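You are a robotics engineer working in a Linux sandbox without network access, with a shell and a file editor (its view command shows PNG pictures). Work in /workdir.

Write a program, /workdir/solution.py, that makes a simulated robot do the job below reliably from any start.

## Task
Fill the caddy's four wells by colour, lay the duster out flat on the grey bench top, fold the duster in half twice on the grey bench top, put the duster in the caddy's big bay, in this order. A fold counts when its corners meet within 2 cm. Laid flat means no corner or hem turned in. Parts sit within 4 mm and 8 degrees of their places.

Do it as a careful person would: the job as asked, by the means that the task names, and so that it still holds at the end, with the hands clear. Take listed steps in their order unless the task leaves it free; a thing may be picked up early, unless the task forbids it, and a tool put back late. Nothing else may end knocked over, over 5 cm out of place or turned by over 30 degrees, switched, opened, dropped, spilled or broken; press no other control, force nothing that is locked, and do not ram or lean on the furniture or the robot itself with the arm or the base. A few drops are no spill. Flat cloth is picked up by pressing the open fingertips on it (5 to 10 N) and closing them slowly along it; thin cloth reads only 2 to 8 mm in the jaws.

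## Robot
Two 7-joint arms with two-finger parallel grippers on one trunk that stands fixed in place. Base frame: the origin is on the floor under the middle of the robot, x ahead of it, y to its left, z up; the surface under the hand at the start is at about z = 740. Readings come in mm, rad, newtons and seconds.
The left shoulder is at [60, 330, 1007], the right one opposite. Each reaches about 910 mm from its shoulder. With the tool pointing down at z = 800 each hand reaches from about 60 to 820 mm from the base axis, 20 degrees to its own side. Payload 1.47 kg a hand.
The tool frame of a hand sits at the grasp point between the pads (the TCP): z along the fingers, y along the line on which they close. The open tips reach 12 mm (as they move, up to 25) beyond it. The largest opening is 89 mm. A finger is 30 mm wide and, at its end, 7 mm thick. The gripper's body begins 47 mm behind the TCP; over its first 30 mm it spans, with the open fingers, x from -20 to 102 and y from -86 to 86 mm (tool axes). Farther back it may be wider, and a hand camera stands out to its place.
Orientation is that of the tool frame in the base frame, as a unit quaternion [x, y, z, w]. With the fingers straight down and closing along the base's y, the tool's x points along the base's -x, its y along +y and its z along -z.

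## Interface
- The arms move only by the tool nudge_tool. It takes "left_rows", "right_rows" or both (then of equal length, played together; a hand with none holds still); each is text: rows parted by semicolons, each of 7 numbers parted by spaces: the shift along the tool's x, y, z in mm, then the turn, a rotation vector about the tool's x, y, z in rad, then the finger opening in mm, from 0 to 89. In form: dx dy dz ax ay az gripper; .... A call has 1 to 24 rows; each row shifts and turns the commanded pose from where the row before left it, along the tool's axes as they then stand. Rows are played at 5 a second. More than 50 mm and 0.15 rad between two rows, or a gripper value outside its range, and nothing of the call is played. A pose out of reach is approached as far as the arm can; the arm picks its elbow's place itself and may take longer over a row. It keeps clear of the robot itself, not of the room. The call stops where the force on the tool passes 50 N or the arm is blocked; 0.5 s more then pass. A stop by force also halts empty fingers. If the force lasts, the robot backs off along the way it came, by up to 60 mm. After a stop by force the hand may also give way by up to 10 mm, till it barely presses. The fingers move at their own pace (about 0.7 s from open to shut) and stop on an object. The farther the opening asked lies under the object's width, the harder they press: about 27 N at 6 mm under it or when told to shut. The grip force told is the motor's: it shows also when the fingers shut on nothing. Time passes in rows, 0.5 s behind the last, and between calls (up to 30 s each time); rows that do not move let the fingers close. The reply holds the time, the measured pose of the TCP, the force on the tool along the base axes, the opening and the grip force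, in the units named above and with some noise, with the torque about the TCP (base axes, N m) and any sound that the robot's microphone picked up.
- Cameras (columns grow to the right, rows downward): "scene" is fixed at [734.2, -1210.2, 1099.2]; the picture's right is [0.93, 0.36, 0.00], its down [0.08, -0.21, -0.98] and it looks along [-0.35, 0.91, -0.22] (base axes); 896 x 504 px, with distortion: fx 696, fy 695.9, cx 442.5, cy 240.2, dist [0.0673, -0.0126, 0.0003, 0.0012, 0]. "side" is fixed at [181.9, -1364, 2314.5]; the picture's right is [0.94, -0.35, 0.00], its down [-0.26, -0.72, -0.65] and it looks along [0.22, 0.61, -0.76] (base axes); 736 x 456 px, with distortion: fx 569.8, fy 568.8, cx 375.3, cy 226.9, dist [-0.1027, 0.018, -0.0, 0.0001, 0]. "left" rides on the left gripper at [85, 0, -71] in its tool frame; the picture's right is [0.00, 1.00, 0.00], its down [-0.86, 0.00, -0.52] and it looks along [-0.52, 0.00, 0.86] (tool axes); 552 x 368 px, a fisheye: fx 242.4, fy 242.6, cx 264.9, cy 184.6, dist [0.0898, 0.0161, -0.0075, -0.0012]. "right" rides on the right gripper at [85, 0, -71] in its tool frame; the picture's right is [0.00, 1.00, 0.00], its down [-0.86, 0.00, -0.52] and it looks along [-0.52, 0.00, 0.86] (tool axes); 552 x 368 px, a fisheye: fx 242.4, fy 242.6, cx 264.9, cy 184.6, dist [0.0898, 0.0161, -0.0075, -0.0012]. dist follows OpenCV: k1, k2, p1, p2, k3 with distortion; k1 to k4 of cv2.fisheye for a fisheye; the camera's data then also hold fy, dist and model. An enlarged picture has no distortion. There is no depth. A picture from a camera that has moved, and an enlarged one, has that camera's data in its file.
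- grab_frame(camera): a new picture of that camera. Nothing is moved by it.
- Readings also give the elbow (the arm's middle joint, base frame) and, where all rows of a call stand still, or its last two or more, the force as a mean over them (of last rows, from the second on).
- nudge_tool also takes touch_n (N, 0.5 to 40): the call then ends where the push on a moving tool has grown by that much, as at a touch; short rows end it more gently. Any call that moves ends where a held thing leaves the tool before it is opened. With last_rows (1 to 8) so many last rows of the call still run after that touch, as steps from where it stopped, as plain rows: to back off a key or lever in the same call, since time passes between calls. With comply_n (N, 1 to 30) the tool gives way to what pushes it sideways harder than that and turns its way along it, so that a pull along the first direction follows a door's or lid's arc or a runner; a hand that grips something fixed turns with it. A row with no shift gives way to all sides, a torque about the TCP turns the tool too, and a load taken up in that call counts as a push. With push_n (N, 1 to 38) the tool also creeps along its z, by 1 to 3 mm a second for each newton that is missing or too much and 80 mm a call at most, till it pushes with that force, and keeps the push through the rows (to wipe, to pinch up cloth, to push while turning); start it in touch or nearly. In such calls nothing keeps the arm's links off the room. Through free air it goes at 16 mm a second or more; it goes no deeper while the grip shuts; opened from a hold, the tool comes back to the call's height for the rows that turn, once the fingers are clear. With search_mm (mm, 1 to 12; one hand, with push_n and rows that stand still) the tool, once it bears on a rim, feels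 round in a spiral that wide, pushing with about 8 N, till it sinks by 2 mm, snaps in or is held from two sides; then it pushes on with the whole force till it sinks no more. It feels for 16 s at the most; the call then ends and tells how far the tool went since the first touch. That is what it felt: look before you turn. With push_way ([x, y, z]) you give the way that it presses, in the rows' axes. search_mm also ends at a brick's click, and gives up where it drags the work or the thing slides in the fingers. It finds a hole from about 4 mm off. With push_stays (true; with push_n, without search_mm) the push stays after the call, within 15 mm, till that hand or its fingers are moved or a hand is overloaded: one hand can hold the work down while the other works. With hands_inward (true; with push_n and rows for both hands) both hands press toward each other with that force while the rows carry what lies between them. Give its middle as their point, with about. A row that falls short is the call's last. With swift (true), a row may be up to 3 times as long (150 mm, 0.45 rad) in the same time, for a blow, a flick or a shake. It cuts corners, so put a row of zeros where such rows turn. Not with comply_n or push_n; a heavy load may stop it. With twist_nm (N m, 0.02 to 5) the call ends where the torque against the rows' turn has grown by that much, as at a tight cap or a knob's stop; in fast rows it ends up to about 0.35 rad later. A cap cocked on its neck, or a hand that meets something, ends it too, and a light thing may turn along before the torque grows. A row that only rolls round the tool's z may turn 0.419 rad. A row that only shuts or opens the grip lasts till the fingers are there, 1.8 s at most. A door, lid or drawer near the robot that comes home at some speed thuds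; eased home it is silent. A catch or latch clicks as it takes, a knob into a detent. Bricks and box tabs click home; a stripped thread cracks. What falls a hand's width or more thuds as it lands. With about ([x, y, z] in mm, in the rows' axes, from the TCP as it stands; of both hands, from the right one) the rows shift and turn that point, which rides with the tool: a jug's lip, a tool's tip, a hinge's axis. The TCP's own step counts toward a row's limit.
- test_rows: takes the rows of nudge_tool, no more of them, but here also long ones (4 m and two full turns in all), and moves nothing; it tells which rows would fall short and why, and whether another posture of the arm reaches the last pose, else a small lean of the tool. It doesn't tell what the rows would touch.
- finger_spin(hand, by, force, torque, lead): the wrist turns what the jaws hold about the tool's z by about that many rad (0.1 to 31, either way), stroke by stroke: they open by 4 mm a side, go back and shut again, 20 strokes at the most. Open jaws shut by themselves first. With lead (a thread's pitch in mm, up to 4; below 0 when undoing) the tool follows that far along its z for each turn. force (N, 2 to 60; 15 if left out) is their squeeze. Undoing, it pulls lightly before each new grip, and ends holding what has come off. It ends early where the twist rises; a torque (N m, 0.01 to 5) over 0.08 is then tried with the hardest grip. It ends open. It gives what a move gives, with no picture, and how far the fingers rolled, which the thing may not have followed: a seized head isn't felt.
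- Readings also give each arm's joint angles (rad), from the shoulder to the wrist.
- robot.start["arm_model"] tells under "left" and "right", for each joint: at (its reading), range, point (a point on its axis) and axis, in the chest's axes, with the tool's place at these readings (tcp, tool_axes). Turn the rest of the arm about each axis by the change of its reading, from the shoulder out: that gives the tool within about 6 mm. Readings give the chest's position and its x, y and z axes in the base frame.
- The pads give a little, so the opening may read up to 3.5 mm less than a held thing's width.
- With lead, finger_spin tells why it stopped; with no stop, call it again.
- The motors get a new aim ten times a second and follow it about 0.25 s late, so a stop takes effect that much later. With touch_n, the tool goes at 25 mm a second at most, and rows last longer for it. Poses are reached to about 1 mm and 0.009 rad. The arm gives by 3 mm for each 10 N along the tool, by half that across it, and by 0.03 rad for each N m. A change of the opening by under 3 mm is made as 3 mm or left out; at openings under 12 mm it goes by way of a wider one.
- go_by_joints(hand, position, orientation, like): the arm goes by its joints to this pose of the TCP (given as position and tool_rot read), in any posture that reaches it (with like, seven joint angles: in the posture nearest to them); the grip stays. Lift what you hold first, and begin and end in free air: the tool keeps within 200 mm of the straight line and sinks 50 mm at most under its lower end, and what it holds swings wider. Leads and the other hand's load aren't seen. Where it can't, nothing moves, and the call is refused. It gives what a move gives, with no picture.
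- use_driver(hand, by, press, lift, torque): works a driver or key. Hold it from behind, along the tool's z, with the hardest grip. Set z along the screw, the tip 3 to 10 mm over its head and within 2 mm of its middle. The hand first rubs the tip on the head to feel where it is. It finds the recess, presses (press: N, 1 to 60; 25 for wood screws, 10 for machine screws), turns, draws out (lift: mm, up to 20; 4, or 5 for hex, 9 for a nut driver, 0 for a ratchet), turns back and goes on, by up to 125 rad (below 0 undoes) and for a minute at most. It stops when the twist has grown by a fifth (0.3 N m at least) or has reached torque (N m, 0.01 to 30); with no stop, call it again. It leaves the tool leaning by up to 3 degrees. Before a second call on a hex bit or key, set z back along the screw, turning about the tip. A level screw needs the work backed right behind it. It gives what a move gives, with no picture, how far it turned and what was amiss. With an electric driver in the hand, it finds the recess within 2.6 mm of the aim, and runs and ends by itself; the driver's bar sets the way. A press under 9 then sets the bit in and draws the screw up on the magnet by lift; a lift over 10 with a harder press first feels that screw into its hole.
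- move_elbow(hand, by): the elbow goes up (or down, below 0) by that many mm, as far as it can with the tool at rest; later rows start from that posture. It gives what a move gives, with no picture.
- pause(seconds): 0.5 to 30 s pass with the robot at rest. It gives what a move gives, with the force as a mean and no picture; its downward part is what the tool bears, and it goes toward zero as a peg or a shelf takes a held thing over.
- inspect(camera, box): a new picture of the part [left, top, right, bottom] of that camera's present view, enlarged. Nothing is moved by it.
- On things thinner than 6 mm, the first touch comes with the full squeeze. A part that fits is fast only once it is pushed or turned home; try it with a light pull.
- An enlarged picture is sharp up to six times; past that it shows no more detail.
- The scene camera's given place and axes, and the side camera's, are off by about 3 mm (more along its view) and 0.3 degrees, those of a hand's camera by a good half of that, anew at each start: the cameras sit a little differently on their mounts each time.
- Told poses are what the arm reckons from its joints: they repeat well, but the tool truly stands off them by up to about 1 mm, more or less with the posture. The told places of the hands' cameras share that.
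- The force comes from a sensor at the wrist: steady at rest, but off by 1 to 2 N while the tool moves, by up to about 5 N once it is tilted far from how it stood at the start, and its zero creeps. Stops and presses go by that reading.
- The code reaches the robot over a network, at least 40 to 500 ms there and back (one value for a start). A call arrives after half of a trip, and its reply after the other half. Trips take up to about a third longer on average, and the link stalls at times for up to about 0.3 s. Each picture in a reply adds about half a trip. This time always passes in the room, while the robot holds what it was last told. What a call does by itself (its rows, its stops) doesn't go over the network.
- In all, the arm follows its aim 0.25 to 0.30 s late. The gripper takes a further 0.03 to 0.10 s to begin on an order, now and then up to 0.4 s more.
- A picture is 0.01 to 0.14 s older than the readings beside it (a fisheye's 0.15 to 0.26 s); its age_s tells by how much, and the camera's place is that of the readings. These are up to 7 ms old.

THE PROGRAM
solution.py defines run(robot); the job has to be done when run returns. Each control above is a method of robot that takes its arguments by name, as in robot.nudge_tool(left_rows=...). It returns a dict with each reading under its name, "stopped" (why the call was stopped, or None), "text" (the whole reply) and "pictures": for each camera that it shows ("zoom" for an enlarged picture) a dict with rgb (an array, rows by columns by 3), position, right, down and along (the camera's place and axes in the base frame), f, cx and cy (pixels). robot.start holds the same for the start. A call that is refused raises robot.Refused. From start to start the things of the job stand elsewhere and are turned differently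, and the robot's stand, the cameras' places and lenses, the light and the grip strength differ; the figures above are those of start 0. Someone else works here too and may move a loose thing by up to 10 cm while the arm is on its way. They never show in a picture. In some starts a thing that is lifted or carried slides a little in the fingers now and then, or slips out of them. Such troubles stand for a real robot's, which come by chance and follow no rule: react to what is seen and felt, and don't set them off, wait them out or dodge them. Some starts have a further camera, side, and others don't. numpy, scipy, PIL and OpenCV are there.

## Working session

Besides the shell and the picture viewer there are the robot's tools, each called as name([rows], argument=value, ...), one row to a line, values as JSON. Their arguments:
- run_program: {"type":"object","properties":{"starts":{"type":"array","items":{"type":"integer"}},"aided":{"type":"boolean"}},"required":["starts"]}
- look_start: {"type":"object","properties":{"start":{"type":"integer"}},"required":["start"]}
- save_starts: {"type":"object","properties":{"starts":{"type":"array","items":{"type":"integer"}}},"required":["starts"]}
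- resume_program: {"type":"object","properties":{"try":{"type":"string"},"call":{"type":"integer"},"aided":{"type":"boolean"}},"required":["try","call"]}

Start 0 reads:
time: 0.0
left_position: [389.8, 35.6, 1048.7]
left_tool_rot: [0.0, 1.0, 0.0, 0.0]
left_contact_force: [0.0, 0.0, 0.0]
left_moment: [0.0, 0.0, 0.0]
left_width: 88.8
left_grip_force: 0.1
left_joint angles: [0.71, -0.127, 0.017, 1.946, 0.002, 1.323, -2.416]
left_elbow: [71.0, 319.8, 1304.1]
right_position: [469.0, -436.4, 996.2]
right_tool_rot: [0.0, 1.0, 0.0, 0.0]
right_contact_force: [0.0, 0.0, 0.0]
right_moment: [0.0, 0.0, 0.0]
right_width: 88.8
right_grip_force: 0.1
right_joint angles: [-1.293, -0.312, 0.937, 2.136, 0.269, 1.206, 2.663]
right_elbow: [84.1, -260.0, 1295.0]
chest position: [0.1, -0.2, 1006.9]
chest axes: [[1.0, -0.0002, 0.0], [0.0002, 1.0, 0.0], [0.0, 0.0, 1.0]]
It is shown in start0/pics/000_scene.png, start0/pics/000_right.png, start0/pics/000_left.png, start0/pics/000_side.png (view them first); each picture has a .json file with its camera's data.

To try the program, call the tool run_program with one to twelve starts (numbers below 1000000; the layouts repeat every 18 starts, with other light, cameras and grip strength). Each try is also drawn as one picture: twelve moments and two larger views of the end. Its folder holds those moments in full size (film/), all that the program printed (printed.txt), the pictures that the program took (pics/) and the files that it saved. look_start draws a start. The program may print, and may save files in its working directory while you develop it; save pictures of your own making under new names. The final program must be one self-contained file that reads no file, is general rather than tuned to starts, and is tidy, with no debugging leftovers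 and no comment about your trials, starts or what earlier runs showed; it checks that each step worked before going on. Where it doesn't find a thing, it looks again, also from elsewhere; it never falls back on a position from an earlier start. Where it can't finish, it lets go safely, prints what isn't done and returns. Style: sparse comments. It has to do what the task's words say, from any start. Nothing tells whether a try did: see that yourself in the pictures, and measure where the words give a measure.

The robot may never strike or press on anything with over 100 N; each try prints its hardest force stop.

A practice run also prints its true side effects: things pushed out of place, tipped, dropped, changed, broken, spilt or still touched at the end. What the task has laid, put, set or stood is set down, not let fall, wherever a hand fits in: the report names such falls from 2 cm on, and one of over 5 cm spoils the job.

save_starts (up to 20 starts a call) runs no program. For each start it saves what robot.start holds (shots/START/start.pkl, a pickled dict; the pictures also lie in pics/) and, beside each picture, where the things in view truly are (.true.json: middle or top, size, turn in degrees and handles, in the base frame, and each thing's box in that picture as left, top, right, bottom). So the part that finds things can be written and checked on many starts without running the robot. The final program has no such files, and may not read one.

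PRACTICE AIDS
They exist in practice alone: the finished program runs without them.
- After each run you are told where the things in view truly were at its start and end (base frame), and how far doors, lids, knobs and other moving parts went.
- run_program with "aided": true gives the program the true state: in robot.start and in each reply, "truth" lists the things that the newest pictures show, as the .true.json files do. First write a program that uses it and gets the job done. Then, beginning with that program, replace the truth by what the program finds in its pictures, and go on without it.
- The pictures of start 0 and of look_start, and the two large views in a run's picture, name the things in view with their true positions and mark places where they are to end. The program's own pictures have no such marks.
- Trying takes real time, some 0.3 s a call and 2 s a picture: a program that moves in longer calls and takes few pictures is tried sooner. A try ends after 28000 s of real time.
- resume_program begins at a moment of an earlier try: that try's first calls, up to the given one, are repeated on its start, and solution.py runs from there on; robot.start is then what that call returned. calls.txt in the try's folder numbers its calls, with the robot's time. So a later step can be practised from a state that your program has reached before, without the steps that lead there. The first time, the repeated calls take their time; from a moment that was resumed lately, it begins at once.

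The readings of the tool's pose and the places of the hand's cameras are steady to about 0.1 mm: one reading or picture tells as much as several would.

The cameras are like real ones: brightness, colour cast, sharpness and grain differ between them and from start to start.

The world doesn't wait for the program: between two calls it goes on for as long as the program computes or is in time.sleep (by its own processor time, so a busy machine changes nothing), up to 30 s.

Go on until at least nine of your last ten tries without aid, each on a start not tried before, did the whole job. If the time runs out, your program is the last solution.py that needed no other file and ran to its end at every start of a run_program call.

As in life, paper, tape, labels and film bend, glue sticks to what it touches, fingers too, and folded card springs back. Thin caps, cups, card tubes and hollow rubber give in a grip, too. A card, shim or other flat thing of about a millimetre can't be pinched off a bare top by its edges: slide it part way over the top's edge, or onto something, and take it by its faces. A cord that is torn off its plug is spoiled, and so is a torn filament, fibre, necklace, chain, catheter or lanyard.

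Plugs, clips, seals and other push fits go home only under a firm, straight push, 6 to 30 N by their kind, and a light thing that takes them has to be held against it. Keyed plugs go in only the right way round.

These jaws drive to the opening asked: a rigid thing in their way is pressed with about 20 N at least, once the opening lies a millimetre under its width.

```bash
cd /workdir; ls -laR . | head -50; cat start0/pics/*.json; nproc; free -g; python3 -V; python3 -c "import cv2, scipy, numpy; print(cv2.__version__, scipy.__version__, numpy.__version__)"
```

```text
.:
total 16
drwxr-xr-x  4 agent agent 4096 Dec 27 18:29 .
drwxr-xr-x 22 root  root  4096 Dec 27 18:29 ..
drwxr-xr-x  2 agent agent 4096 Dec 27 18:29 pics
drwxr-xr-x  3 agent agent 4096 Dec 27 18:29 start0

./pics:
total 8
drwxr-xr-x 2 agent agent 4096 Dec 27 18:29 .
drwxr-xr-x 4 agent agent 4096 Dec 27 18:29 ..

./start0:
total 12
drwxr-xr-x 3 agent agent 4096 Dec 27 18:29 .
drwxr-xr-x 4 agent agent 4096 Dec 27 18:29 ..
drwxr-xr-x 2 agent agent 4096 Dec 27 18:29 pics

./start0/pics:
total 1616
drwxr-xr-x 2 agent agent   4096 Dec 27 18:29 .
drwxr-xr-x 3 agent agent   4096 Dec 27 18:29 ..
-rw-r--r-- 1 agent agent    267 Jan  1  1970 000_left.json
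-rw-r--r-- 1 agent agent 283957 Jan  1  1970 000_left.png
-rw-r--r-- 1 agent agent    272 Jan  1  1970 000_right.json
-rw-r--r-- 1 agent agent 254768 Jan  1  1970 000_right.png
-rw-r--r-- 1 agent agent    274 Jan  1  1970 000_scene.json
-rw-r--r-- 1 agent agent 534590 Jan  1  1970 000_scene.png
-rw-r--r-- 1 agent agent    271 Jan  1  1970 000_side.json
-rw-r--r-- 1 agent agent 546481 Jan  1  1970 000_side.png
{"position": [305.3, 35.7, 1118.8], "right": [0.0011, 1.0, 0.0008], "down": [0.856, -0.0015, 0.5171], "along": [0.5171, 0.0001, -0.856], "f": 242.4, "cx": 264.9, "cy": 184.6, "fy": 242.6, "dist": [0.0898, 0.0161, -0.0075, -0.0012], "model": "fisheye", "age_s": 0.156}{"position": [384.1, -435.6, 1066.4], "right": [0.0008, 1.0, 0.0003], "down": [0.8556, -0.0008, 0.5176], "along": [0.5176, -0.0002, -0.8556], "f": 242.4, "cx": 264.9, "cy": 184.6, "fy": 242.6, "dist": [0.0898, 0.0161, -0.0075, -0.0012], "model": "fisheye", "age_s": 0.207}{"position": [734.2, -1210.2, 1099.2], "right": [0.9346, 0.3557, 0.0], "down": [0.0788, -0.207, -0.9752], "along": [-0.3469, 0.9114, -0.2215], "f": 696.0, "cx": 442.5, "cy": 240.2, "fy": 695.9, "dist": [0.0673, -0.0126, 0.0003, 0.0012, 0], "model": "radial", "age_s": 0.018}{"position": [181.9, -1364.0, 2314.5], "right": [0.9383, -0.3459, 0.0], "down": [-0.2637, -0.7154, -0.647], "along": [0.2238, 0.607, -0.7625], "f": 569.8, "cx": 375.3, "cy": 226.9, "fy": 568.8, "dist": [-0.1027, 0.018, -0.0, 0.0001, 0], "model": "radial", "age_s": 0.044}2
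               total        used        free      shared  buff/cache   available
Mem:               3           0           3           0           0           3
Swap:              0           0           0
Python 3.13.15
4.12.0 1.16.1 2.3.5
```

View /workdir/start0/pics/000_scene.png

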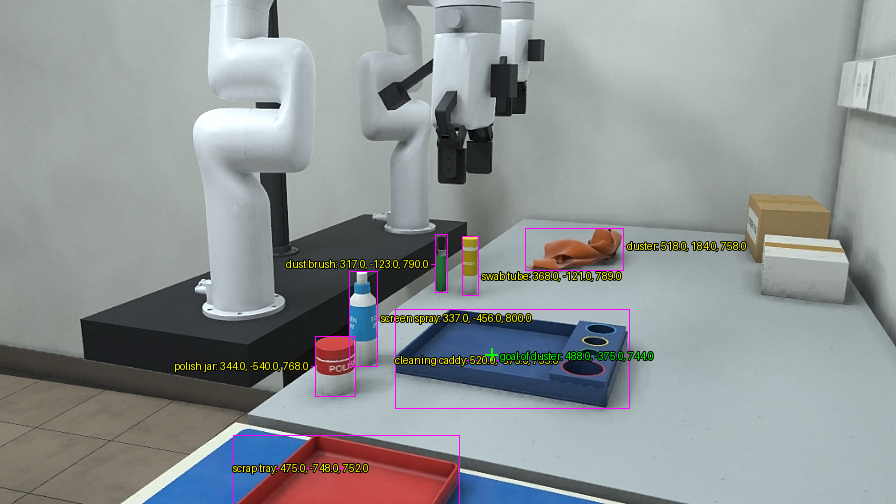

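View /workdir/start0/pics/000_right.png

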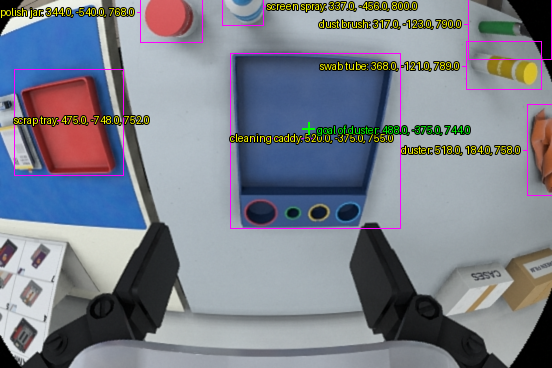

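View /workdir/start0/pics/000_left.png

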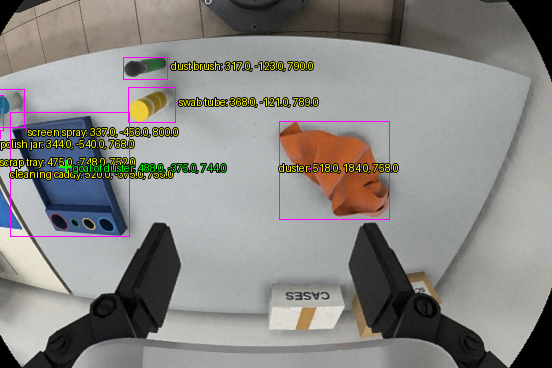

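View /workdir/start0/pics/000_side.png

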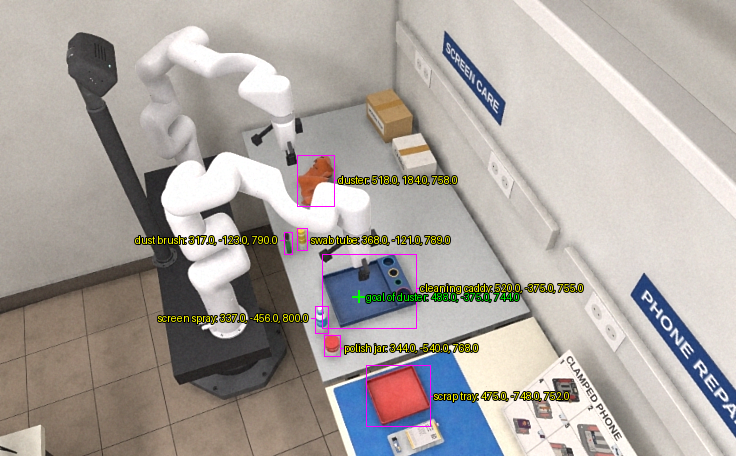

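save_starts(starts=[0,1,2,3,4,5,6,7,8,9,10,11,12,13,14,15,16,17])

```text
shots/0: start.pkl, pics/000_scene.true.json, pics/000_right.true.json, pics/000_left.true.json, pics/000_side.true.json
shots/1: start.pkl, pics/000_scene.true.json, pics/000_right.true.json, pics/000_left.true.json, pics/000_side.true.json
shots/2: start.pkl, pics/000_scene.true.json, pics/000_right.true.json, pics/000_left.true.json, pics/000_side.true.json
shots/3: start.pkl, pics/000_scene.true.json, pics/000_right.true.json, pics/000_left.true.json, pics/000_side.true.json
shots/4: start.pkl, pics/000_scene.true.json, pics/000_right.true.json, pics/000_left.true.json, pics/000_side.true.json
shots/5: start.pkl, pics/000_scene.true.json, pics/000_right.true.json, pics/000_left.true.json, pics/000_side.true.json
shots/6: start.pkl, pics/000_scene.true.json, pics/000_right.true.json, pics/000_left.true.json, pics/000_side.true.json
shots/7: start.pkl, pics/000_scene.true.json, pics/000_right.true.json, pics/000_left.true.json, pics/000_side.true.json
shots/8: start.pkl, pics/000_scene.true.json, pics/000_right.true.json, pics/000_left.true.json, pics/000_side.true.json
shots/9: start.pkl, pics/000_scene.true.json, pics/000_right.true.json, pics/000_left.true.json, pics/000_side.true.json
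shots/10: start.pkl, pics/000_scene.true.json, pics/000_right.true.json, pics/000_left.true.json, pics/000_side.true.json
shots/11: start.pkl, pics/000_scene.true.json, pics/000_right.true.json, pics/000_left.true.json, pics/000_side.true.json
shots/12: start.pkl, pics/000_scene.true.json, pics/000_right.true.json, pics/000_left.true.json, pics/000_side.true.json
shots/13: start.pkl, pics/000_scene.true.json, pics/000_right.true.json, pics/000_left.true.json, pics/000_side.true.json
shots/14: start.pkl, pics/000_scene.true.json, pics/000_right.true.json, pics/000_left.true.json, pics/000_side.true.json
shots/15: start.pkl, pics/000_scene.true.json, pics/000_right.true.json, pics/000_left.true.json, pics/000_side.true.json
shots/16: start.pkl, pics/000_scene.true.json, pics/000_right.true.json, pics/000_left.true.json, pics/000_side.true.json
shots/17: start.pkl, pics/000_scene.true.json, pics/000_right.true.json, pics/000_left.true.json, pics/000_side.true.json
```

```bash
cd /workdir; ls -R shots/0; cat shots/0/pics/000_right.true.json; echo; cat shots/0/pics/000_scene.true.json; python3 -c "
import pickle
d=pickle.load(open('shots/0/start.pkl','rb'))
for k,v in d.items():
    if k=='pictures':
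        for c,p in v.items(): print(c,{a:(b.shape if hasattr(b,'shape') else b) for a,b in p.items()})
    else: print(k,repr(v))
"
```

```text
shots/0:
pics
start.pkl

shots/0/pics:
000_left.json
000_left.png
000_left.true.json
000_right.json
000_right.png
000_right.true.json
000_scene.json
000_scene.png
000_scene.true.json
000_side.json
000_side.png
000_side.true.json
{"time_s": 0.0, "things": [{"name": "screen spray", "centre": [337.0, -456.0, 800.0], "size": [34.0, 34.0, 120.0], "yaw": 122.0, "tilt": 0, "foot_top_z": [740.0, 860.0], "box": [222, -23, 263, 25]}, {"name": "swab tube", "centre": [368.0, -121.0, 789.0], "size": [27.0, 27.0, 98.0], "yaw": -180.0, "tilt": 0, "foot_top_z": [740.0, 838.0], "box": [466, 41, 541, 89]}, {"name": "dust brush", "centre": [317.0, -123.0, 790.0], "size": [20.0, 20.0, 100.0], "yaw": -99.0, "tilt": 0, "foot_top_z": [740.0, 840.0], "box": [468, -6, 551, 59]}, {"name": "polish jar", "centre": [344.0, -540.0, 768.0], "size": [45.0, 45.0, 57.0], "yaw": 64.0, "tilt": 0, "foot_top_z": [740.0, 797.0], "box": [140, -12, 202, 42]}, {"name": "duster", "centre": [518.0, 184.0, 758.0], "corners": [[579.0, 229.0, 774.0], [544.0, 277.0, 747.0], [414.0, 86.0, 741.0], [437.0, 58.0, 752.0]], "top_z": 799.0, "own_corners": [[518.0, 269.0, 756.0], [561.0, 202.0, 741.0], [414.0, 86.0, 741.0], [501.0, 249.0, 751.0]], "lies_open": 0.25, "box": [527, 104, 574, 195]}, {"name": "grey bench top", "top": [635.0, -30.0, 740.0], "size": [1180.0, 680.0], "yaw": -90.0}, {"name": "caddy's big bay", "top": [488.0, -375.0, 744.0], "size": [194.0, 191.0], "yaw": -90.0}, {"name": "cleaning caddy", "centre": [520.0, -375.0, 755.0], "size": [200.0, 260.0, 30.0], "yaw": -90.0, "tilt": 0, "foot_top_z": [740.0, 770.0], "box": [230, 53, 400, 228]}, {"name": "scrap tray", "centre":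 [475.0, -748.0, 752.0], "size": [150.0, 140.0, 20.0], "yaw": 0.0, "tilt": 0, "foot_top_z": [742.0, 762.0], "box": [14, 69, 123, 175]}]}
{"time_s": 0.0, "things": [{"name": "screen spray", "centre": [337.0, -456.0, 800.0], "size": [34.0, 34.0, 120.0], "yaw": 122.0, "tilt": 0, "foot_top_z": [740.0, 860.0], "box": [349, 271, 377, 366]}, {"name": "swab tube", "centre": [368.0, -121.0, 789.0], "size": [27.0, 27.0, 98.0], "yaw": -180.0, "tilt": 0, "foot_top_z": [740.0, 838.0], "box": [462, 236, 478, 295]}, {"name": "dust brush", "centre": [317.0, -123.0, 790.0], "size": [20.0, 20.0, 100.0], "yaw": -99.0, "tilt": 0, "foot_top_z": [740.0, 840.0], "box": [435, 234, 447, 292]}, {"name": "polish jar", "centre": [344.0, -540.0, 768.0], "size": [45.0, 45.0, 57.0], "yaw": 64.0, "tilt": 0, "foot_top_z": [740.0, 797.0], "box": [315, 336, 355, 396]}, {"name": "duster", "centre": [518.0, 184.0, 758.0], "corners": [[579.0, 229.0, 774.0], [544.0, 277.0, 747.0], [414.0, 86.0, 741.0], [437.0, 58.0, 752.0]], "top_z": 799.0, "own_corners": [[518.0, 269.0, 756.0], [561.0, 202.0, 741.0], [414.0, 86.0, 741.0], [501.0, 249.0, 751.0]], "lies_open": 0.25, "box": [525, 228, 623, 270]}, {"name": "grey bench top", "top": [635.0, -30.0, 740.0], "size": [1180.0, 680.0], "yaw": -90.0}, {"name": "caddy's big bay", "top": [488.0, -375.0, 744.0], "size": [194.0, 191.0], "yaw": -90.0}, {"name": "cleaning caddy", "centre": [520.0, -375.0, 755.0], "size": [200.0, 260.0, 30.0], "yaw": -90.0, "tilt": 0, "foot_top_z": [740.0, 770.0], "box": [395, 309, 629, 408]}, {"name": "scrap tray", "centre": [475.0, -748.0, 752.0], "size": [150.0, 140.0, 20.0], "yaw": 0.0, "tilt": 0, "foot_top_z": [742.0, 762.0], "box": [233, 435, 459, 507]}]}stopped None
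text 'time: 0.0\nleft_position: [389.8, 35.6, 1048.7]\nleft_tool_rot: [0.0, 1.0, 0.0, 0.0]\nleft_contact_force: [0.0, 0.0, 0.0]\nleft_moment: [0.0, 0.0, 0.0]\nleft_width: 88.8\nleft_grip_force: 0.1\nleft_joint angles: [0.71, -0.127, 0.017, 1.946, 0.002, 1.323, -2.416]\nleft_elbow: [71.0, 319.8, 1304.1]\nright_position: [469.0, -436.4, 996.2]\nright_tool_rot: [0.0, 1.0, 0.0, 0.0]\nright_contact_force: [0.0, 0.0, 0.0]\nright_moment: [0.0, 0.0, 0.0]\nright_width: 88.8\nright_grip_force: 0.1\nright_joint angles: [-1.293, -0.312, 0.937, 2.136, 0.269, 1.206, 2.663]\nright_elbow: [84.1, -260.0, 1295.0]\nchest position: [0.1, -0.2, 1006.9]\nchest axes: [[1.0, -0.0002, 0.0], [0.0002, 1.0, 0.0], [0.0, 0.0, 1.0]]'
time 0.0
left_position [389.8, 35.6, 1048.7]
left_tool_rot [0.0, 1.0, 0.0, 0.0]
left_contact_force [0.0, 0.0, 0.0]
left_moment [0.0, 0.0, 0.0]
left_width 88.8
left_grip_force 0.1
left_joint angles [0.71, -0.127, 0.017, 1.946, 0.002, 1.323, -2.416]
left_elbow [71.0, 319.8, 1304.1]
right_position [469.0, -436.4, 996.2]
right_tool_rot [0.0, 1.0, 0.0, 0.0]
right_contact_force [0.0, 0.0, 0.0]
right_moment [0.0, 0.0, 0.0]
right_width 88.8
right_grip_force 0.1
right_joint angles [-1.293, -0.312, 0.937, 2.136, 0.269, 1.206, 2.663]
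right_elbow [84.1, -260.0, 1295.0]
chest position [0.1, -0.2, 1006.9]
chest axes [[1.0, -0.0002, 0.0], [0.0002, 1.0, 0.0], [0.0, 0.0, 1.0]]
scene {'position': (3,), 'right': (3,), 'down': (3,), 'along': (3,), 'f': 696.0, 'cx': 442.5, 'cy': 240.2, 'fy': 695.9, 'dist': (5,), 'model': 'radial', 'age_s': 0.018, 'rgb': (504, 896, 3)}
right {'position': (3,), 'right': (3,), 'down': (3,), 'along': (3,), 'f': 242.4, 'cx': 264.9, 'cy': 184.6, 'fy': 242.6, 'dist': (4,), 'model': 'fisheye', 'age_s': 0.207, 'rgb': (368, 552, 3)}
left {'position': (3,), 'right': (3,), 'down': (3,), 'along': (3,), 'f': 242.4, 'cx': 264.9, 'cy': 184.6, 'fy': 242.6, 'dist': (4,), 'model': 'fisheye', 'age_s': 0.156, 'rgb': (368, 552, 3)}
side {'position': (3,), 'right': (3,), 'down': (3,), 'along': (3,), 'f': 569.8, 'cx': 375.3, 'cy': 226.9, 'fy': 568.8, 'dist': (5,), 'model': 'radial', 'age_s': 0.044, 'rgb': (456, 736, 3)}
arm_model {'left': {'at': [0.70965, -0.12689, 0.01798, 1.94569, 0.00209, 1.32331, -2.41484], 'range': [[-3.05433, 3.05433], [-2.02458, 2.05949], [-3.05433, 3.05433], [-0.05236, 3.15905], [-3.05433, 3.05433], [-1.65806, 3.10669], [-3.05433, 3.05433]], 'point': [[60.0, 330.0, 0.0], [60.0, 330.0, 0.0], [31.9, 354.2, 290.6], [70.7, 319.5, 297.3], [332.9, 86.1, 288.3], [332.9, 86.1, 288.3], [389.7, 35.6, 191.3]], 'axis': [[0.0, 0.0, -1.0], [0.6515, 0.7586, 0.0], [0.096, -0.0825, -0.992], [0.665, 0.7469, 0.0023], [-0.7244, 0.6442, 0.2455], [0.6646, 0.7472, 0.0002], [0.0003, -0.0005, 1.0]], 'slides': [False, False, False, False, False, False, False], 'tcp': [389.7, 35.7, 41.5], 'tool_axes': [[-1.0, 0.0001, 0.0003], [0.0001, 1.0, 0.0005], [-0.0003, 0.0005, -1.0]]}, 'right': {'at': [-1.29311, -0.31172, 0.93724, 2.13646, 0.26808, 1.20567, 2.66425], 'range': [[-3.05433, 3.05433], [-2.02458, 2.05949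], [-3.05433, 3.05433], [-0.05236, 3.15905], [-3.05433, 3.05433], [-1.65806, 3.10669], [-3.05433, 3.05433]], 'point': [[60.0, -330.0, 0.0], [60.0, -330.0, 0.0], [35.4, -243.6, 278.9], [84.2, -260.5, 288.4], [401.5, -401.4, 236.0], [401.5, -401.4, 236.0], [469.0, -436.3, 139.0]], 'axis': [[0.0, 0.0, 1.0], [0.9617, 0.2742, 0.0], [-0.0841, 0.2949, 0.9518], [0.3589, 0.9001, -0.2471], [0.8298, -0.4289, -0.357], [0.4593, 0.8883, 0.0003], [0.0002, 0.0003, -1.0]], 'slides': [False, False, False, False, False, False, False], 'tcp': [469.1, -436.2, -10.8], 'tool_axes': [[-1.0, -0.0002, -0.0002], [-0.0002, 1.0, 0.0003], [0.0002, 0.0003, -1.0]]}}
```

```bash
cd /workdir; cat > tools_dump.py <<'E'
import json,pickle,glob,sys
for s in range(18):
    d=pickle.load(open(f'shots/{s}/start.pkl','rb'))
    th={}
    for f in glob.glob(f'shots/{s}/pics/*.true.json'):
        for t in json.load(open(f))['things']: th[t['name']]=t
    print('==',s,d['left_position'],d['right_position'],d['left_tool_rot'],d['right_tool_rot'],d['chest position'],d['chest axes'][0],list(d['pictures']))
    for n,t in sorted(th.items()):
        t=dict(t);t.pop('box',None);t.pop('name');t.pop('corners',None)
        print('   ',n,t)
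E
python3 tools_dump.py
```

```text
== 0 [389.8, 35.6, 1048.7] [469.0, -436.4, 996.2] [0.0, 1.0, 0.0, 0.0] [0.0, 1.0, 0.0, 0.0] [0.1, -0.2, 1006.9] [1.0, -0.0002, 0.0] ['scene', 'right', 'left', 'side']
    caddy's big bay {'top': [488.0, -375.0, 744.0], 'size': [194.0, 191.0], 'yaw': -90.0}
    cleaning caddy {'centre': [520.0, -375.0, 755.0], 'size': [200.0, 260.0, 30.0], 'yaw': -90.0, 'tilt': 0, 'foot_top_z': [740.0, 770.0]}
    dust brush {'centre': [317.0, -123.0, 790.0], 'size': [20.0, 20.0, 100.0], 'yaw': -99.0, 'tilt': 0, 'foot_top_z': [740.0, 840.0]}
    duster {'centre': [518.0, 184.0, 758.0], 'top_z': 799.0, 'own_corners': [[518.0, 269.0, 756.0], [561.0, 202.0, 741.0], [414.0, 86.0, 741.0], [501.0, 249.0, 751.0]], 'lies_open': 0.25}
    grey bench top {'top': [635.0, -30.0, 740.0], 'size': [1180.0, 680.0], 'yaw': -90.0}
    polish jar {'centre': [344.0, -540.0, 768.0], 'size': [45.0, 45.0, 57.0], 'yaw': 64.0, 'tilt': 0, 'foot_top_z': [740.0, 797.0]}
    scrap tray {'centre': [475.0, -748.0, 752.0], 'size': [150.0, 140.0, 20.0], 'yaw': 0.0, 'tilt': 0, 'foot_top_z': [742.0, 762.0]}
    screen spray {'centre': [337.0, -456.0, 800.0], 'size': [34.0, 34.0, 120.0], 'yaw': 122.0, 'tilt': 0, 'foot_top_z': [740.0, 860.0]}
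    swab tube {'centre': [368.0, -121.0, 789.0], 'size': [27.0, 27.0, 98.0], 'yaw': -180.0, 'tilt': 0, 'foot_top_z': [740.0, 838.0]}
== 1 [413.0, 209.0, 1037.1] [457.1, -72.0, 1000.6] [0.0, 1.0, 0.001, 0.0] [0.0, 1.0, 0.001, 0.001] [0.0, -0.1, 1007.0] [1.0, -0.0002, 0.0] ['scene', 'right', 'left', 'side']
    caddy's big bay {'top': [538.0, -175.0, 744.0], 'size': [194.0, 191.0], 'yaw': -90.0}
    cleaning caddy {'centre': [570.0, -175.0, 755.0], 'size': [200.0, 260.0, 30.0], 'yaw': -90.0, 'tilt': 0, 'foot_top_z': [740.0, 770.0]}
    dust brush {'centre': [388.0, 96.0, 790.0], 'size': [20.0, 20.0, 100.0], 'yaw': -101.0, 'tilt': 0, 'foot_top_z': [740.0, 840.0]}
    duster {'centre': [506.0, 381.0, 758.0], 'top_z': 797.0, 'own_corners': [[535.0, 467.0, 741.0], [573.0, 402.0, 748.0], [392.0, 319.0, 741.0], [487.0, 444.0, 741.0]], 'lies_open': 0.24}
    grey bench top {'top': [685.0, 170.0, 740.0], 'size': [1180.0, 680.0], 'yaw': -90.0}
    polish jar {'centre': [462.0, -364.0, 768.0], 'size': [45.0, 45.0, 57.0], 'yaw': -142.0, 'tilt': 0, 'foot_top_z': [740.0, 797.0]}
    screen spray {'centre': [566.0, 109.0, 800.0], 'size': [34.0, 34.0, 120.0], 'yaw': -114.0, 'tilt': 0, 'foot_top_z': [740.0, 860.0]}
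    swab tube {'centre': [375.0, -103.0, 789.0], 'size': [27.0, 27.0, 98.0], 'yaw': 167.0, 'tilt': 0, 'foot_top_z': [740.0, 838.0]}
== 2 [428.7, 175.5, 1078.6] [448.4, -115.1, 1007.1] [0.0, 1.0, 0.0, 0.001] [0.0, 1.0, 0.0, 0.0] [-0.1, -0.0, 1007.1] [1.0, -0.0002, 0.0] ['scene', 'right', 'left', 'side']
    caddy's big bay {'top': [488.0, -225.0, 744.0], 'size': [194.0, 191.0], 'yaw': -90.0}
    cleaning caddy {'centre': [520.0, -225.0, 755.0], 'size': [200.0, 260.0, 30.0], 'yaw': -90.0, 'tilt': 0, 'foot_top_z': [740.0, 770.0]}
    dust brush {'centre': [448.0, -37.0, 790.0], 'size': [20.0, 20.0, 100.0], 'yaw': -114.0, 'tilt': 0, 'foot_top_z': [740.0, 840.0]}
    duster {'centre': [443.0, 373.0, 760.0], 'top_z': 800.0, 'own_corners': [[432.0, 479.0, 741.0], [487.0, 405.0, 748.0], [377.0, 259.0, 741.0], [414.0, 422.0, 743.0]], 'lies_open': 0.24}
    grey bench top {'top': [635.0, 120.0, 740.0], 'size': [1180.0, 680.0], 'yaw': -90.0}
    polish jar {'centre': [354.0, 47.0, 768.0], 'size': [45.0, 45.0, 57.0], 'yaw': 89.0, 'tilt': 0, 'foot_top_z': [740.0, 797.0]}
    screen spray {'centre': [371.0, -402.0, 800.0], 'size': [34.0, 34.0, 120.0], 'yaw': -107.0, 'tilt': 0, 'foot_top_z': [740.0, 860.0]}
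    swab tube {'centre': [371.0, -26.0, 789.0], 'size': [27.0, 27.0, 98.0], 'yaw': 13.0, 'tilt': 0, 'foot_top_z': [740.0, 838.0]}
== 3 [439.4, 145.4, 1012.6] [377.7, -266.7, 1088.6] [0.001, 1.0, 0.0, 0.0] [0.001, 1.0, 0.0, 0.0] [-0.1, -0.1, 1007.0] [1.0, -0.0002, 0.0] ['scene', 'right', 'left', 'side']
    caddy's big bay {'top': [588.0, -325.0, 744.0], 'size': [194.0, 191.0], 'yaw': -90.0}
    cleaning caddy {'centre': [620.0, -325.0, 755.0], 'size': [200.0, 260.0, 30.0], 'yaw': -90.0, 'tilt': 0, 'foot_top_z': [740.0, 770.0]}
    dust brush {'centre': [439.0, -160.0, 790.0], 'size': [20.0, 20.0, 100.0], 'yaw': -111.0, 'tilt': 0, 'foot_top_z': [740.0, 840.0]}
    duster {'centre': [620.0, 327.0, 763.0], 'top_z': 813.0, 'own_corners': [[626.0, 426.0, 746.0], [672.0, 351.0, 743.0], [528.0, 239.0, 741.0], [592.0, 375.0, 781.0]], 'lies_open': 0.17}
    grey bench top {'top': [735.0, 20.0, 740.0], 'size': [1180.0, 680.0], 'yaw': -90.0}
    polish jar {'centre': [446.0, -286.0, 768.0], 'size': [45.0, 45.0, 57.0], 'yaw': -95.0, 'tilt': 0, 'foot_top_z': [740.0, 797.0]}
    screen spray {'centre': [540.0, -475.0, 800.0], 'size': [34.0, 34.0, 120.0], 'yaw': -111.0, 'tilt': 0, 'foot_top_z': [740.0, 860.0]}
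    swab tube {'centre': [541.0, -168.0, 789.0], 'size': [27.0, 27.0, 98.0], 'yaw': 96.0, 'tilt': 0, 'foot_top_z': [740.0, 838.0]}
== 4 [477.9, 165.3, 982.2] [434.9, -159.5, 1051.1] [0.0, 1.0, 0.0, 0.0] [0.001, 1.0, 0.0, 0.001] [0.1, -0.1, 1007.1] [1.0, -0.0002, 0.0] ['scene', 'right', 'left', 'side']
    caddy's big bay {'top': [588.0, -275.0, 744.0], 'size': [194.0, 191.0], 'yaw': -90.0}
    cleaning caddy {'centre': [620.0, -275.0, 755.0], 'size': [200.0, 260.0, 30.0], 'yaw': -90.0, 'tilt': 0, 'foot_top_z': [740.0, 770.0]}
    dust brush {'centre': [576.0, -69.0, 790.0], 'size': [20.0, 20.0, 100.0], 'yaw': -128.0, 'tilt': 0, 'foot_top_z': [740.0, 840.0]}
    duster {'centre': [532.0, 388.0, 763.0], 'top_z': 814.0, 'own_corners': [[545.0, 486.0, 741.0], [590.0, 412.0, 742.0], [426.0, 300.0, 741.0], [521.0, 433.0, 797.0]], 'lies_open': 0.18}
    grey bench top {'top': [735.0, 70.0, 740.0], 'size': [1180.0, 680.0], 'yaw': -90.0}
    polish jar {'centre': [436.0, -18.0, 768.0], 'size': [45.0, 45.0, 57.0], 'yaw': -1.0, 'tilt': 0, 'foot_top_z': [740.0, 797.0]}
    screen spray {'centre': [446.0, -302.0, 800.0], 'size': [34.0, 34.0, 120.0], 'yaw': 163.0, 'tilt': 0, 'foot_top_z': [740.0, 860.0]}
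    swab tube {'centre': [599.0, -120.0, 789.0], 'size': [27.0, 27.0, 98.0], 'yaw': -100.0, 'tilt': 0, 'foot_top_z': [740.0, 838.0]}
== 5 [438.4, 146.8, 1032.5] [473.3, -247.1, 1016.1] [0.0, 1.0, 0.0, 0.0] [-0.001, 1.0, 0.0, 0.0] [0.0, -0.0, 1006.9] [1.0, 0.0, 0.0] ['scene', 'right', 'left', 'side']
    caddy's big bay {'top': [589.0, -225.0, 744.0], 'size': [194.0, 191.0], 'yaw': -90.0}
    cleaning caddy {'centre': [620.0, -225.0, 755.0], 'size': [200.0, 260.0, 30.0], 'yaw': -90.0, 'tilt': 0, 'foot_top_z': [740.0, 770.0]}
    dust brush {'centre': [455.0, -135.0, 790.0], 'size': [20.0, 20.0, 100.0], 'yaw': -103.0, 'tilt': 0, 'foot_top_z': [740.0, 840.0]}
    duster {'centre': [590.0, 300.0, 760.0], 'top_z': 802.0, 'own_corners': [[593.0, 408.0, 741.0], [645.0, 334.0, 745.0], [521.0, 185.0, 741.0], [557.0, 359.0, 742.0]], 'lies_open': 0.25}
    grey bench top {'top': [735.0, 120.0, 740.0], 'size': [1180.0, 680.0], 'yaw': -90.0}
    polish jar {'centre': [532.0, -22.0, 768.0], 'size': [45.0, 45.0, 57.0], 'yaw': 9.0, 'tilt': 0, 'foot_top_z': [740.0, 797.0]}
    screen spray {'centre': [431.0, -284.0, 800.0], 'size': [34.0, 34.0, 120.0], 'yaw': -145.0, 'tilt': 0, 'foot_top_z': [740.0, 860.0]}
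    swab tube {'centre': [548.0, -404.0, 789.0], 'size': [27.0, 27.0, 98.0], 'yaw': -22.0, 'tilt': 0, 'foot_top_z': [740.0, 838.0]}
== 6 [418.6, 196.2, 1089.2] [422.0, -189.8, 1055.6] [0.0, 1.0, -0.001, -0.001] [0.0, 1.0, 0.0, 0.001] [-0.1, 0.1, 1006.9] [1.0, -0.0002, 0.0] ['scene', 'right', 'left', 'side']
    caddy's big bay {'top': [688.0, -275.0, 744.0], 'size': [194.0, 191.0], 'yaw': -90.0}
    dust brush {'centre': [637.0, -53.0, 790.0], 'size': [20.0, 20.0, 100.0], 'yaw': -124.0, 'tilt': 0, 'foot_top_z': [740.0, 840.0]}
    duster {'centre': [666.0, 370.0, 761.0], 'top_z': 808.0, 'own_corners': [[684.0, 479.0, 748.0], [723.0, 392.0, 744.0], [567.0, 286.0, 741.0], [638.0, 406.0, 786.0]], 'lies_open': 0.18}
    grey bench top {'top': [835.0, 70.0, 740.0], 'size': [1180.0, 680.0], 'yaw': -90.0}
    polish jar {'centre': [535.0, -364.0, 768.0], 'size': [45.0, 45.0, 57.0], 'yaw': -99.0, 'tilt': 0, 'foot_top_z': [740.0, 797.0]}
    screen spray {'centre': [516.0, -205.0, 800.0], 'size': [34.0, 34.0, 120.0], 'yaw': -105.0, 'tilt': 0, 'foot_top_z': [740.0, 860.0]}
    swab tube {'centre': [574.0, -26.0, 789.0], 'size': [27.0, 27.0, 98.0], 'yaw': -76.0, 'tilt': 0, 'foot_top_z': [740.0, 838.0]}
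== 7 [489.0, 214.6, 992.1] [440.2, -144.4, 1024.0] [0.0, 1.0, 0.0, -0.001] [0.0, 1.0, 0.0, 0.0] [-0.1, 0.0, 1007.1] [1.0, -0.0002, 0.0] ['scene', 'right', 'left', 'side']
    caddy's big bay {'top': [688.0, -225.0, 744.0], 'size': [194.0, 191.0], 'yaw': -90.0}
    cleaning caddy {'centre': [720.0, -225.0, 755.0], 'size': [200.0, 260.0, 30.0], 'yaw': -90.0, 'tilt': 0, 'foot_top_z': [740.0, 770.0]}
    dust brush {'centre': [552.0, -155.0, 790.0], 'size': [20.0, 20.0, 100.0], 'yaw': -71.0, 'tilt': 0, 'foot_top_z': [740.0, 840.0]}
    duster {'centre': [699.0, 365.0, 761.0], 'top_z': 804.0, 'own_corners': [[726.0, 457.0, 741.0], [766.0, 386.0, 745.0], [592.0, 283.0, 741.0], [672.0, 417.0, 741.0]], 'lies_open': 0.23}
    grey bench top {'top': [835.0, 120.0, 740.0], 'size': [1180.0, 680.0], 'yaw': -90.0}
    polish jar {'centre': [645.0, -368.0, 768.0], 'size': [45.0, 45.0, 57.0], 'yaw': -102.0, 'tilt': 0, 'foot_top_z': [740.0, 797.0]}
    screen spray {'centre': [628.0, 29.0, 800.0], 'size': [34.0, 34.0, 120.0], 'yaw': 25.0, 'tilt': 0, 'foot_top_z': [740.0, 860.0]}
    swab tube {'centre': [576.0, -433.0, 789.0], 'size': [27.0, 27.0, 98.0], 'yaw': 50.0, 'tilt': 0, 'foot_top_z': [740.0, 838.0]}
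== 8 [411.5, 307.0, 1037.8] [445.8, -123.3, 1039.4] [-0.001, 1.0, -0.001, 0.0] [0.001, 1.0, 0.001, 0.0] [0.1, 0.0, 1007.0] [1.0, -0.0002, 0.0] ['scene', 'right', 'left', 'side']
    caddy's big bay {'top': [588.0, -175.0, 744.0], 'size': [194.0, 191.0], 'yaw': -90.0}
    cleaning caddy {'centre': [620.0, -175.0, 755.0], 'size': [200.0, 260.0, 30.0], 'yaw': -90.0, 'tilt': 0, 'foot_top_z': [740.0, 770.0]}
    dust brush {'centre': [427.0, -100.0, 790.0], 'size': [20.0, 20.0, 100.0], 'yaw': -77.0, 'tilt': 0, 'foot_top_z': [740.0, 840.0]}
    duster {'centre': [623.0, 407.0, 763.0], 'top_z': 806.0, 'own_corners': [[648.0, 505.0, 745.0], [681.0, 422.0, 743.0], [524.0, 328.0, 741.0], [613.0, 468.0, 742.0]], 'lies_open': 0.23}
    grey bench top {'top': [735.0, 170.0, 740.0], 'size': [1180.0, 680.0], 'yaw': -90.0}
    polish jar {'centre': [513.0, 111.0, 768.0], 'size': [45.0, 45.0, 57.0], 'yaw': -4.0, 'tilt': 0, 'foot_top_z': [740.0, 797.0]}
    screen spray {'centre': [492.0, -357.0, 800.0], 'size': [34.0, 34.0, 120.0], 'yaw': 153.0, 'tilt': 0, 'foot_top_z': [740.0, 860.0]}
    swab tube {'centre': [437.0, 70.0, 789.0], 'size': [27.0, 27.0, 98.0], 'yaw': -46.0, 'tilt': 0, 'foot_top_z': [740.0, 838.0]}
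== 9 [433.7, 161.8, 1031.9] [442.2, -255.0, 1071.9] [0.0, 1.0, 0.0, 0.0] [0.001, 1.0, 0.0, -0.001] [0.1, 0.1, 1007.1] [1.0, -0.0002, 0.0] ['scene', 'right', 'left', 'side']
    caddy's big bay {'top': [588.0, -325.0, 744.0], 'size': [194.0, 191.0], 'yaw': -90.0}
    cleaning caddy {'centre': [620.0, -325.0, 755.0], 'size': [200.0, 260.0, 30.0], 'yaw': -90.0, 'tilt': 0, 'foot_top_z': [740.0, 770.0]}
    dust brush {'centre': [509.0, -175.0, 790.0], 'size': [20.0, 20.0, 100.0], 'yaw': -83.0, 'tilt': 0, 'foot_top_z': [740.0, 840.0]}
    duster {'centre': [614.0, 326.0, 761.0], 'top_z': 800.0, 'own_corners': [[638.0, 425.0, 741.0], [677.0, 342.0, 750.0], [513.0, 245.0, 741.0], [598.0, 388.0, 741.0]], 'lies_open': 0.24}
    grey bench top {'top': [735.0, 20.0, 740.0], 'size': [1180.0, 680.0], 'yaw': -90.0}
    polish jar {'centre': [435.0, -305.0, 768.0], 'size': [45.0, 45.0, 57.0], 'yaw': 42.0, 'tilt': 0, 'foot_top_z': [740.0, 797.0]}
    screen spray {'centre': [447.0, -119.0, 800.0], 'size': [34.0, 34.0, 120.0], 'yaw': 83.0, 'tilt': 0, 'foot_top_z': [740.0, 860.0]}
    swab tube {'centre': [594.0, -116.0, 789.0], 'size': [27.0, 27.0, 98.0], 'yaw': 49.0, 'tilt': 0, 'foot_top_z': [740.0, 838.0]}
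== 10 [385.7, 64.8, 1063.5] [395.0, -240.8, 1056.8] [0.0, 1.0, -0.001, 0.001] [0.0, 1.0, 0.0, 0.0] [0.0, 0.1, 1007.1] [1.0, -0.0002, 0.0] ['scene', 'right', 'left', 'side']
    caddy's big bay {'top': [638.0, -375.0, 744.0], 'size': [194.0, 191.0], 'yaw': -90.0}
    dust brush {'centre': [549.0, -124.0, 790.0], 'size': [20.0, 20.0, 100.0], 'yaw': -59.0, 'tilt': 0, 'foot_top_z': [740.0, 840.0]}
    duster {'centre': [594.0, 250.0, 761.0], 'top_z': 805.0, 'own_corners': [[607.0, 351.0, 741.0], [644.0, 279.0, 748.0], [522.0, 130.0, 741.0], [567.0, 310.0, 741.0]], 'lies_open': 0.25}
    grey bench top {'top': [785.0, -30.0, 740.0], 'size': [1180.0, 680.0], 'yaw': -90.0}
    polish jar {'centre': [514.0, -554.0, 768.0], 'size': [45.0, 45.0, 57.0], 'yaw': -10.0, 'tilt': 0, 'foot_top_z': [740.0, 797.0]}
    screen spray {'centre': [465.0, -185.0, 800.0], 'size': [34.0, 34.0, 120.0], 'yaw': 169.0, 'tilt': 0, 'foot_top_z': [740.0, 860.0]}
    swab tube {'centre': [502.0, -354.0, 789.0], 'size': [27.0, 27.0, 98.0], 'yaw': -119.0, 'tilt': 0, 'foot_top_z': [740.0, 838.0]}
== 11 [460.0, 46.5, 987.8] [411.4, -345.8, 1088.6] [0.0, 1.0, 0.0, 0.0] [0.0, 1.0, 0.0, 0.0] [-0.1, 0.2, 1006.9] [1.0, 0.0, 0.0] ['scene', 'right', 'left', 'side']
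    caddy's big bay {'top': [639.0, -375.0, 744.0], 'size': [194.0, 191.0], 'yaw': -90.0}
    dust brush {'centre': [526.0, -213.0, 790.0], 'size': [20.0, 20.0, 100.0], 'yaw': -86.0, 'tilt': 0, 'foot_top_z': [740.0, 840.0]}
    duster {'centre': [584.0, 215.0, 759.0], 'top_z': 800.0, 'own_corners': [[616.0, 315.0, 741.0], [649.0, 229.0, 750.0], [478.0, 126.0, 741.0], [556.0, 257.0, 741.0]], 'lies_open': 0.23}
    grey bench top {'top': [785.0, -30.0, 740.0], 'size': [1180.0, 680.0], 'yaw': -90.0}
    polish jar {'centre': [479.0, -413.0, 768.0], 'size': [45.0, 45.0, 57.0], 'yaw': 139.0, 'tilt': 0, 'foot_top_z': [740.0, 797.0]}
    screen spray {'centre': [487.0, -485.0, 800.0], 'size': [34.0, 34.0, 120.0], 'yaw': -165.0, 'tilt': 0, 'foot_top_z': [740.0, 860.0]}
    swab tube {'centre': [643.0, -188.0, 789.0], 'size': [27.0, 27.0, 98.0], 'yaw': 140.0, 'tilt': 0, 'foot_top_z': [740.0, 838.0]}
== 12 [499.8, 26.3, 1018.6] [378.8, -266.1, 1088.7] [0.0, 1.0, 0.0, 0.0] [0.001, 1.0, -0.001, 0.001] [-0.0, -0.1, 1007.0] [1.0, -0.0002, 0.0] ['scene', 'right', 'left', 'side']
    caddy's big bay {'top': [488.0, -375.0, 744.0], 'size': [194.0, 191.0], 'yaw': -90.0}
    cleaning caddy {'centre': [520.0, -375.0, 755.0], 'size': [200.0, 260.0, 30.0], 'yaw': -90.0, 'tilt': 0, 'foot_top_z': [740.0, 770.0]}
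    dust brush {'centre': [439.0, -211.0, 790.0], 'size': [20.0, 20.0, 100.0], 'yaw': -104.0, 'tilt': 0, 'foot_top_z': [740.0, 840.0]}
    duster {'centre': [422.0, 200.0, 760.0], 'top_z': 800.0, 'own_corners': [[383.0, 289.0, 742.0], [459.0, 245.0, 747.0], [390.0, 74.0, 741.0], [375.0, 252.0, 750.0]], 'lies_open': 0.25}
    grey bench top {'top': [635.0, -30.0, 740.0], 'size': [1180.0, 680.0], 'yaw': -90.0}
    polish jar {'centre': [330.0, -308.0, 768.0], 'size': [45.0, 45.0, 57.0], 'yaw': -120.0, 'tilt': 0, 'foot_top_z': [740.0, 797.0]}
    screen spray {'centre': [345.0, -435.0, 800.0], 'size': [34.0, 34.0, 120.0], 'yaw': 48.0, 'tilt': 0, 'foot_top_z': [740.0, 860.0]}
    swab tube {'centre': [496.0, -212.0, 789.0], 'size': [27.0, 27.0, 98.0], 'yaw': 26.0, 'tilt': 0, 'foot_top_z': [740.0, 838.0]}
== 13 [384.3, 74.8, 1075.9] [392.5, -315.4, 1072.5] [0.0, 1.0, 0.0, 0.0] [0.001, 1.0, 0.001, 0.0] [0.1, 0.1, 1007.0] [1.0, -0.0002, 0.0] ['scene', 'right', 'left', 'side']
    caddy's big bay {'top': [688.0, -375.0, 744.0], 'size': [194.0, 191.0], 'yaw': -90.0}
    dust brush {'centre': [565.0, -237.0, 790.0], 'size': [20.0, 20.0, 100.0], 'yaw': -67.0, 'tilt': 0, 'foot_top_z': [740.0, 840.0]}
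    duster {'centre': [706.0, 189.0, 761.0], 'top_z': 802.0, 'own_corners': [[664.0, 274.0, 741.0], [744.0, 245.0, 750.0], [690.0, 51.0, 741.0], [653.0, 231.0, 741.0]], 'lies_open': 0.25}
    grey bench top {'top': [835.0, -30.0, 740.0], 'size': [1180.0, 680.0], 'yaw': -90.0}
    polish jar {'centre': [535.0, -336.0, 768.0], 'size': [45.0, 45.0, 57.0], 'yaw': -91.0, 'tilt': 0, 'foot_top_z': [740.0, 797.0]}
    screen spray {'centre': [589.0, -520.0, 800.0], 'size': [34.0, 34.0, 120.0], 'yaw': 28.0, 'tilt': 0, 'foot_top_z': [740.0, 860.0]}
    swab tube {'centre': [632.0, -117.0, 789.0], 'size': [27.0, 27.0, 98.0], 'yaw': -12.0, 'tilt': 0, 'foot_top_z': [740.0, 838.0]}
== 14 [391.8, 246.2, 1074.8] [428.6, -174.9, 1013.0] [0.001, 1.0, 0.0, 0.0] [0.0, 1.0, 0.0, 0.0] [0.0, 0.1, 1007.0] [1.0, -0.0002, 0.0] ['scene', 'right', 'left', 'side']
    caddy's big bay {'top': [638.0, -175.0, 744.0], 'size': [194.0, 191.0], 'yaw': -90.0}
    cleaning caddy {'centre': [670.0, -175.0, 755.0], 'size': [200.0, 260.0, 30.0], 'yaw': -90.0, 'tilt': 0, 'foot_top_z': [740.0, 770.0]}
    dust brush {'centre': [489.0, 8.0, 790.0], 'size': [20.0, 20.0, 100.0], 'yaw': -80.0, 'tilt': 0, 'foot_top_z': [740.0, 840.0]}
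    duster {'centre': [623.0, 455.0, 759.0], 'top_z': 800.0, 'own_corners': [[649.0, 542.0, 741.0], [689.0, 471.0, 750.0], [518.0, 374.0, 741.0], [599.0, 517.0, 741.0]], 'lies_open': 0.24}
    grey bench top {'top': [785.0, 170.0, 740.0], 'size': [1180.0, 680.0], 'yaw': -90.0}
    polish jar {'centre': [714.0, 117.0, 768.0], 'size': [45.0, 45.0, 57.0], 'yaw': -31.0, 'tilt': 0, 'foot_top_z': [740.0, 797.0]}
    screen spray {'centre': [461.0, -358.0, 800.0], 'size': [34.0, 34.0, 120.0], 'yaw': 159.0, 'tilt': 0, 'foot_top_z': [740.0, 860.0]}
    swab tube {'centre': [481.0, -300.0, 789.0], 'size': [27.0, 27.0, 98.0], 'yaw': 145.0, 'tilt': 0, 'foot_top_z': [740.0, 838.0]}
== 15 [377.9, 104.4, 1067.7] [459.2, -290.5, 1043.4] [-0.001, 1.0, 0.0, -0.001] [0.001, 1.0, 0.0, 0.0] [0.1, -0.0, 1006.9] [1.0, -0.0002, 0.0] ['scene', 'right', 'left', 'side']
    caddy's big bay {'top': [638.0, -325.0, 744.0], 'size': [194.0, 191.0], 'yaw': -90.0}
    cleaning caddy {'centre': [670.0, -325.0, 755.0], 'size': [200.0, 260.0, 30.0], 'yaw': -90.0, 'tilt': 0, 'foot_top_z': [740.0, 770.0]}
    dust brush {'centre': [593.0, -109.0, 790.0], 'size': [20.0, 20.0, 100.0], 'yaw': -73.0, 'tilt': 0, 'foot_top_z': [740.0, 840.0]}
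    duster {'centre': [681.0, 301.0, 763.0], 'top_z': 807.0, 'own_corners': [[687.0, 413.0, 745.0], [737.0, 333.0, 745.0], [617.0, 189.0, 741.0], [641.0, 355.0, 741.0]], 'lies_open': 0.25}
    grey bench top {'top': [785.0, 20.0, 740.0], 'size': [1180.0, 680.0], 'yaw': -90.0}
    polish jar {'centre': [537.0, -101.0, 768.0], 'size': [45.0, 45.0, 57.0], 'yaw': 7.0, 'tilt': 0, 'foot_top_z': [740.0, 797.0]}
    screen spray {'centre': [488.0, -541.0, 800.0], 'size': [34.0, 34.0, 120.0], 'yaw': 26.0, 'tilt': 0, 'foot_top_z': [740.0, 860.0]}
    swab tube {'centre': [562.0, -182.0, 789.0], 'size': [27.0, 27.0, 98.0], 'yaw': -115.0, 'tilt': 0, 'foot_top_z': [740.0, 838.0]}
== 16 [442.5, 134.1, 1051.4] [419.6, -258.9, 1010.4] [0.001, 1.0, 0.0, -0.001] [-0.001, 1.0, 0.0, -0.001] [-0.1, -0.0, 1007.0] [1.0, -0.0002, 0.0] ['scene', 'right', 'left', 'side']
    caddy's big bay {'top': [488.0, -325.0, 744.0], 'size': [194.0, 191.0], 'yaw': -90.0}
    cleaning caddy {'centre': [520.0, -325.0, 755.0], 'size': [200.0, 260.0, 30.0], 'yaw': -90.0, 'tilt': 0, 'foot_top_z': [740.0, 770.0]}
    dust brush {'centre': [363.0, -176.0, 790.0], 'size': [20.0, 20.0, 100.0], 'yaw': -58.0, 'tilt': 0, 'foot_top_z': [740.0, 840.0]}
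    duster {'centre': [421.0, 231.0, 761.0], 'top_z': 803.0, 'own_corners': [[440.0, 339.0, 750.0], [478.0, 246.0, 743.0], [315.0, 158.0, 741.0], [378.0, 278.0, 741.0]], 'lies_open': 0.21}
    grey bench top {'top': [635.0, 20.0, 740.0], 'size': [1180.0, 680.0], 'yaw': -90.0}
    polish jar {'centre': [427.0, -51.0, 768.0], 'size': [45.0, 45.0, 57.0], 'yaw': -177.0, 'tilt': 0, 'foot_top_z': [740.0, 797.0]}
    screen spray {'centre': [348.0, -315.0, 800.0], 'size': [34.0, 34.0, 120.0], 'yaw': 95.0, 'tilt': 0, 'foot_top_z': [740.0, 860.0]}
    swab tube {'centre': [496.0, -69.0, 789.0], 'size': [27.0, 27.0, 98.0], 'yaw': 11.0, 'tilt': 0, 'foot_top_z': [740.0, 838.0]}
== 17 [431.7, 167.4, 1028.1] [432.0, -166.4, 1009.1] [0.0, 1.0, 0.0, 0.0] [0.001, 1.0, 0.0, -0.001] [-0.2, -0.0, 1007.1] [1.0, -0.0002, 0.0] ['scene', 'right', 'left', 'side']
    caddy's big bay {'top': [588.0, -275.0, 744.0], 'size': [194.0, 191.0], 'yaw': -90.0}
    cleaning caddy {'centre': [620.0, -275.0, 755.0], 'size': [200.0, 260.0, 30.0], 'yaw': -90.0, 'tilt': 0, 'foot_top_z': [740.0, 770.0]}
    dust brush {'centre': [428.0, -71.0, 790.0], 'size': [20.0, 20.0, 100.0], 'yaw': -52.0, 'tilt': 0, 'foot_top_z': [740.0, 840.0]}
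    duster {'centre': [565.0, 372.0, 761.0], 'top_z': 804.0, 'own_corners': [[534.0, 457.0, 742.0], [608.0, 423.0, 745.0], [517.0, 247.0, 741.0], [519.0, 424.0, 742.0]], 'lies_open': 0.25}
    grey bench top {'top': [735.0, 70.0, 740.0], 'size': [1180.0, 680.0], 'yaw': -90.0}
    polish jar {'centre': [522.0, 6.0, 768.0], 'size': [45.0, 45.0, 57.0], 'yaw': -8.0, 'tilt': 0, 'foot_top_z': [740.0, 797.0]}
    screen spray {'centre': [500.0, -417.0, 800.0], 'size': [34.0, 34.0, 120.0], 'yaw': -86.0, 'tilt': 0, 'foot_top_z': [740.0, 860.0]}
    swab tube {'centre': [454.0, -198.0, 789.0], 'size': [27.0, 27.0, 98.0], 'yaw': 37.0, 'tilt': 0, 'foot_top_z': [740.0, 838.0]}
```

```bash
cd /workdir; mkdir -p v; python3 -c "
import cv2,numpy as np
for cam,sc in (('scene',0.66),('left',1),('right',1),('side',0.8)):
  for k in range(2):
    ims=[cv2.resize(cv2.imread(f'shots/{s}/pics/000_{cam}.png'),None,fx=sc,fy=sc,interpolation=cv2.INTER_AREA) for s in range(9*k,9*k+9)]
    cv2.imwrite(f'v/m_{cam}{k}.png',np.vstack([np.hstack(ims[i*3:i*3+3]) for i in range(3)]))
"
```

```text
(no output)
```

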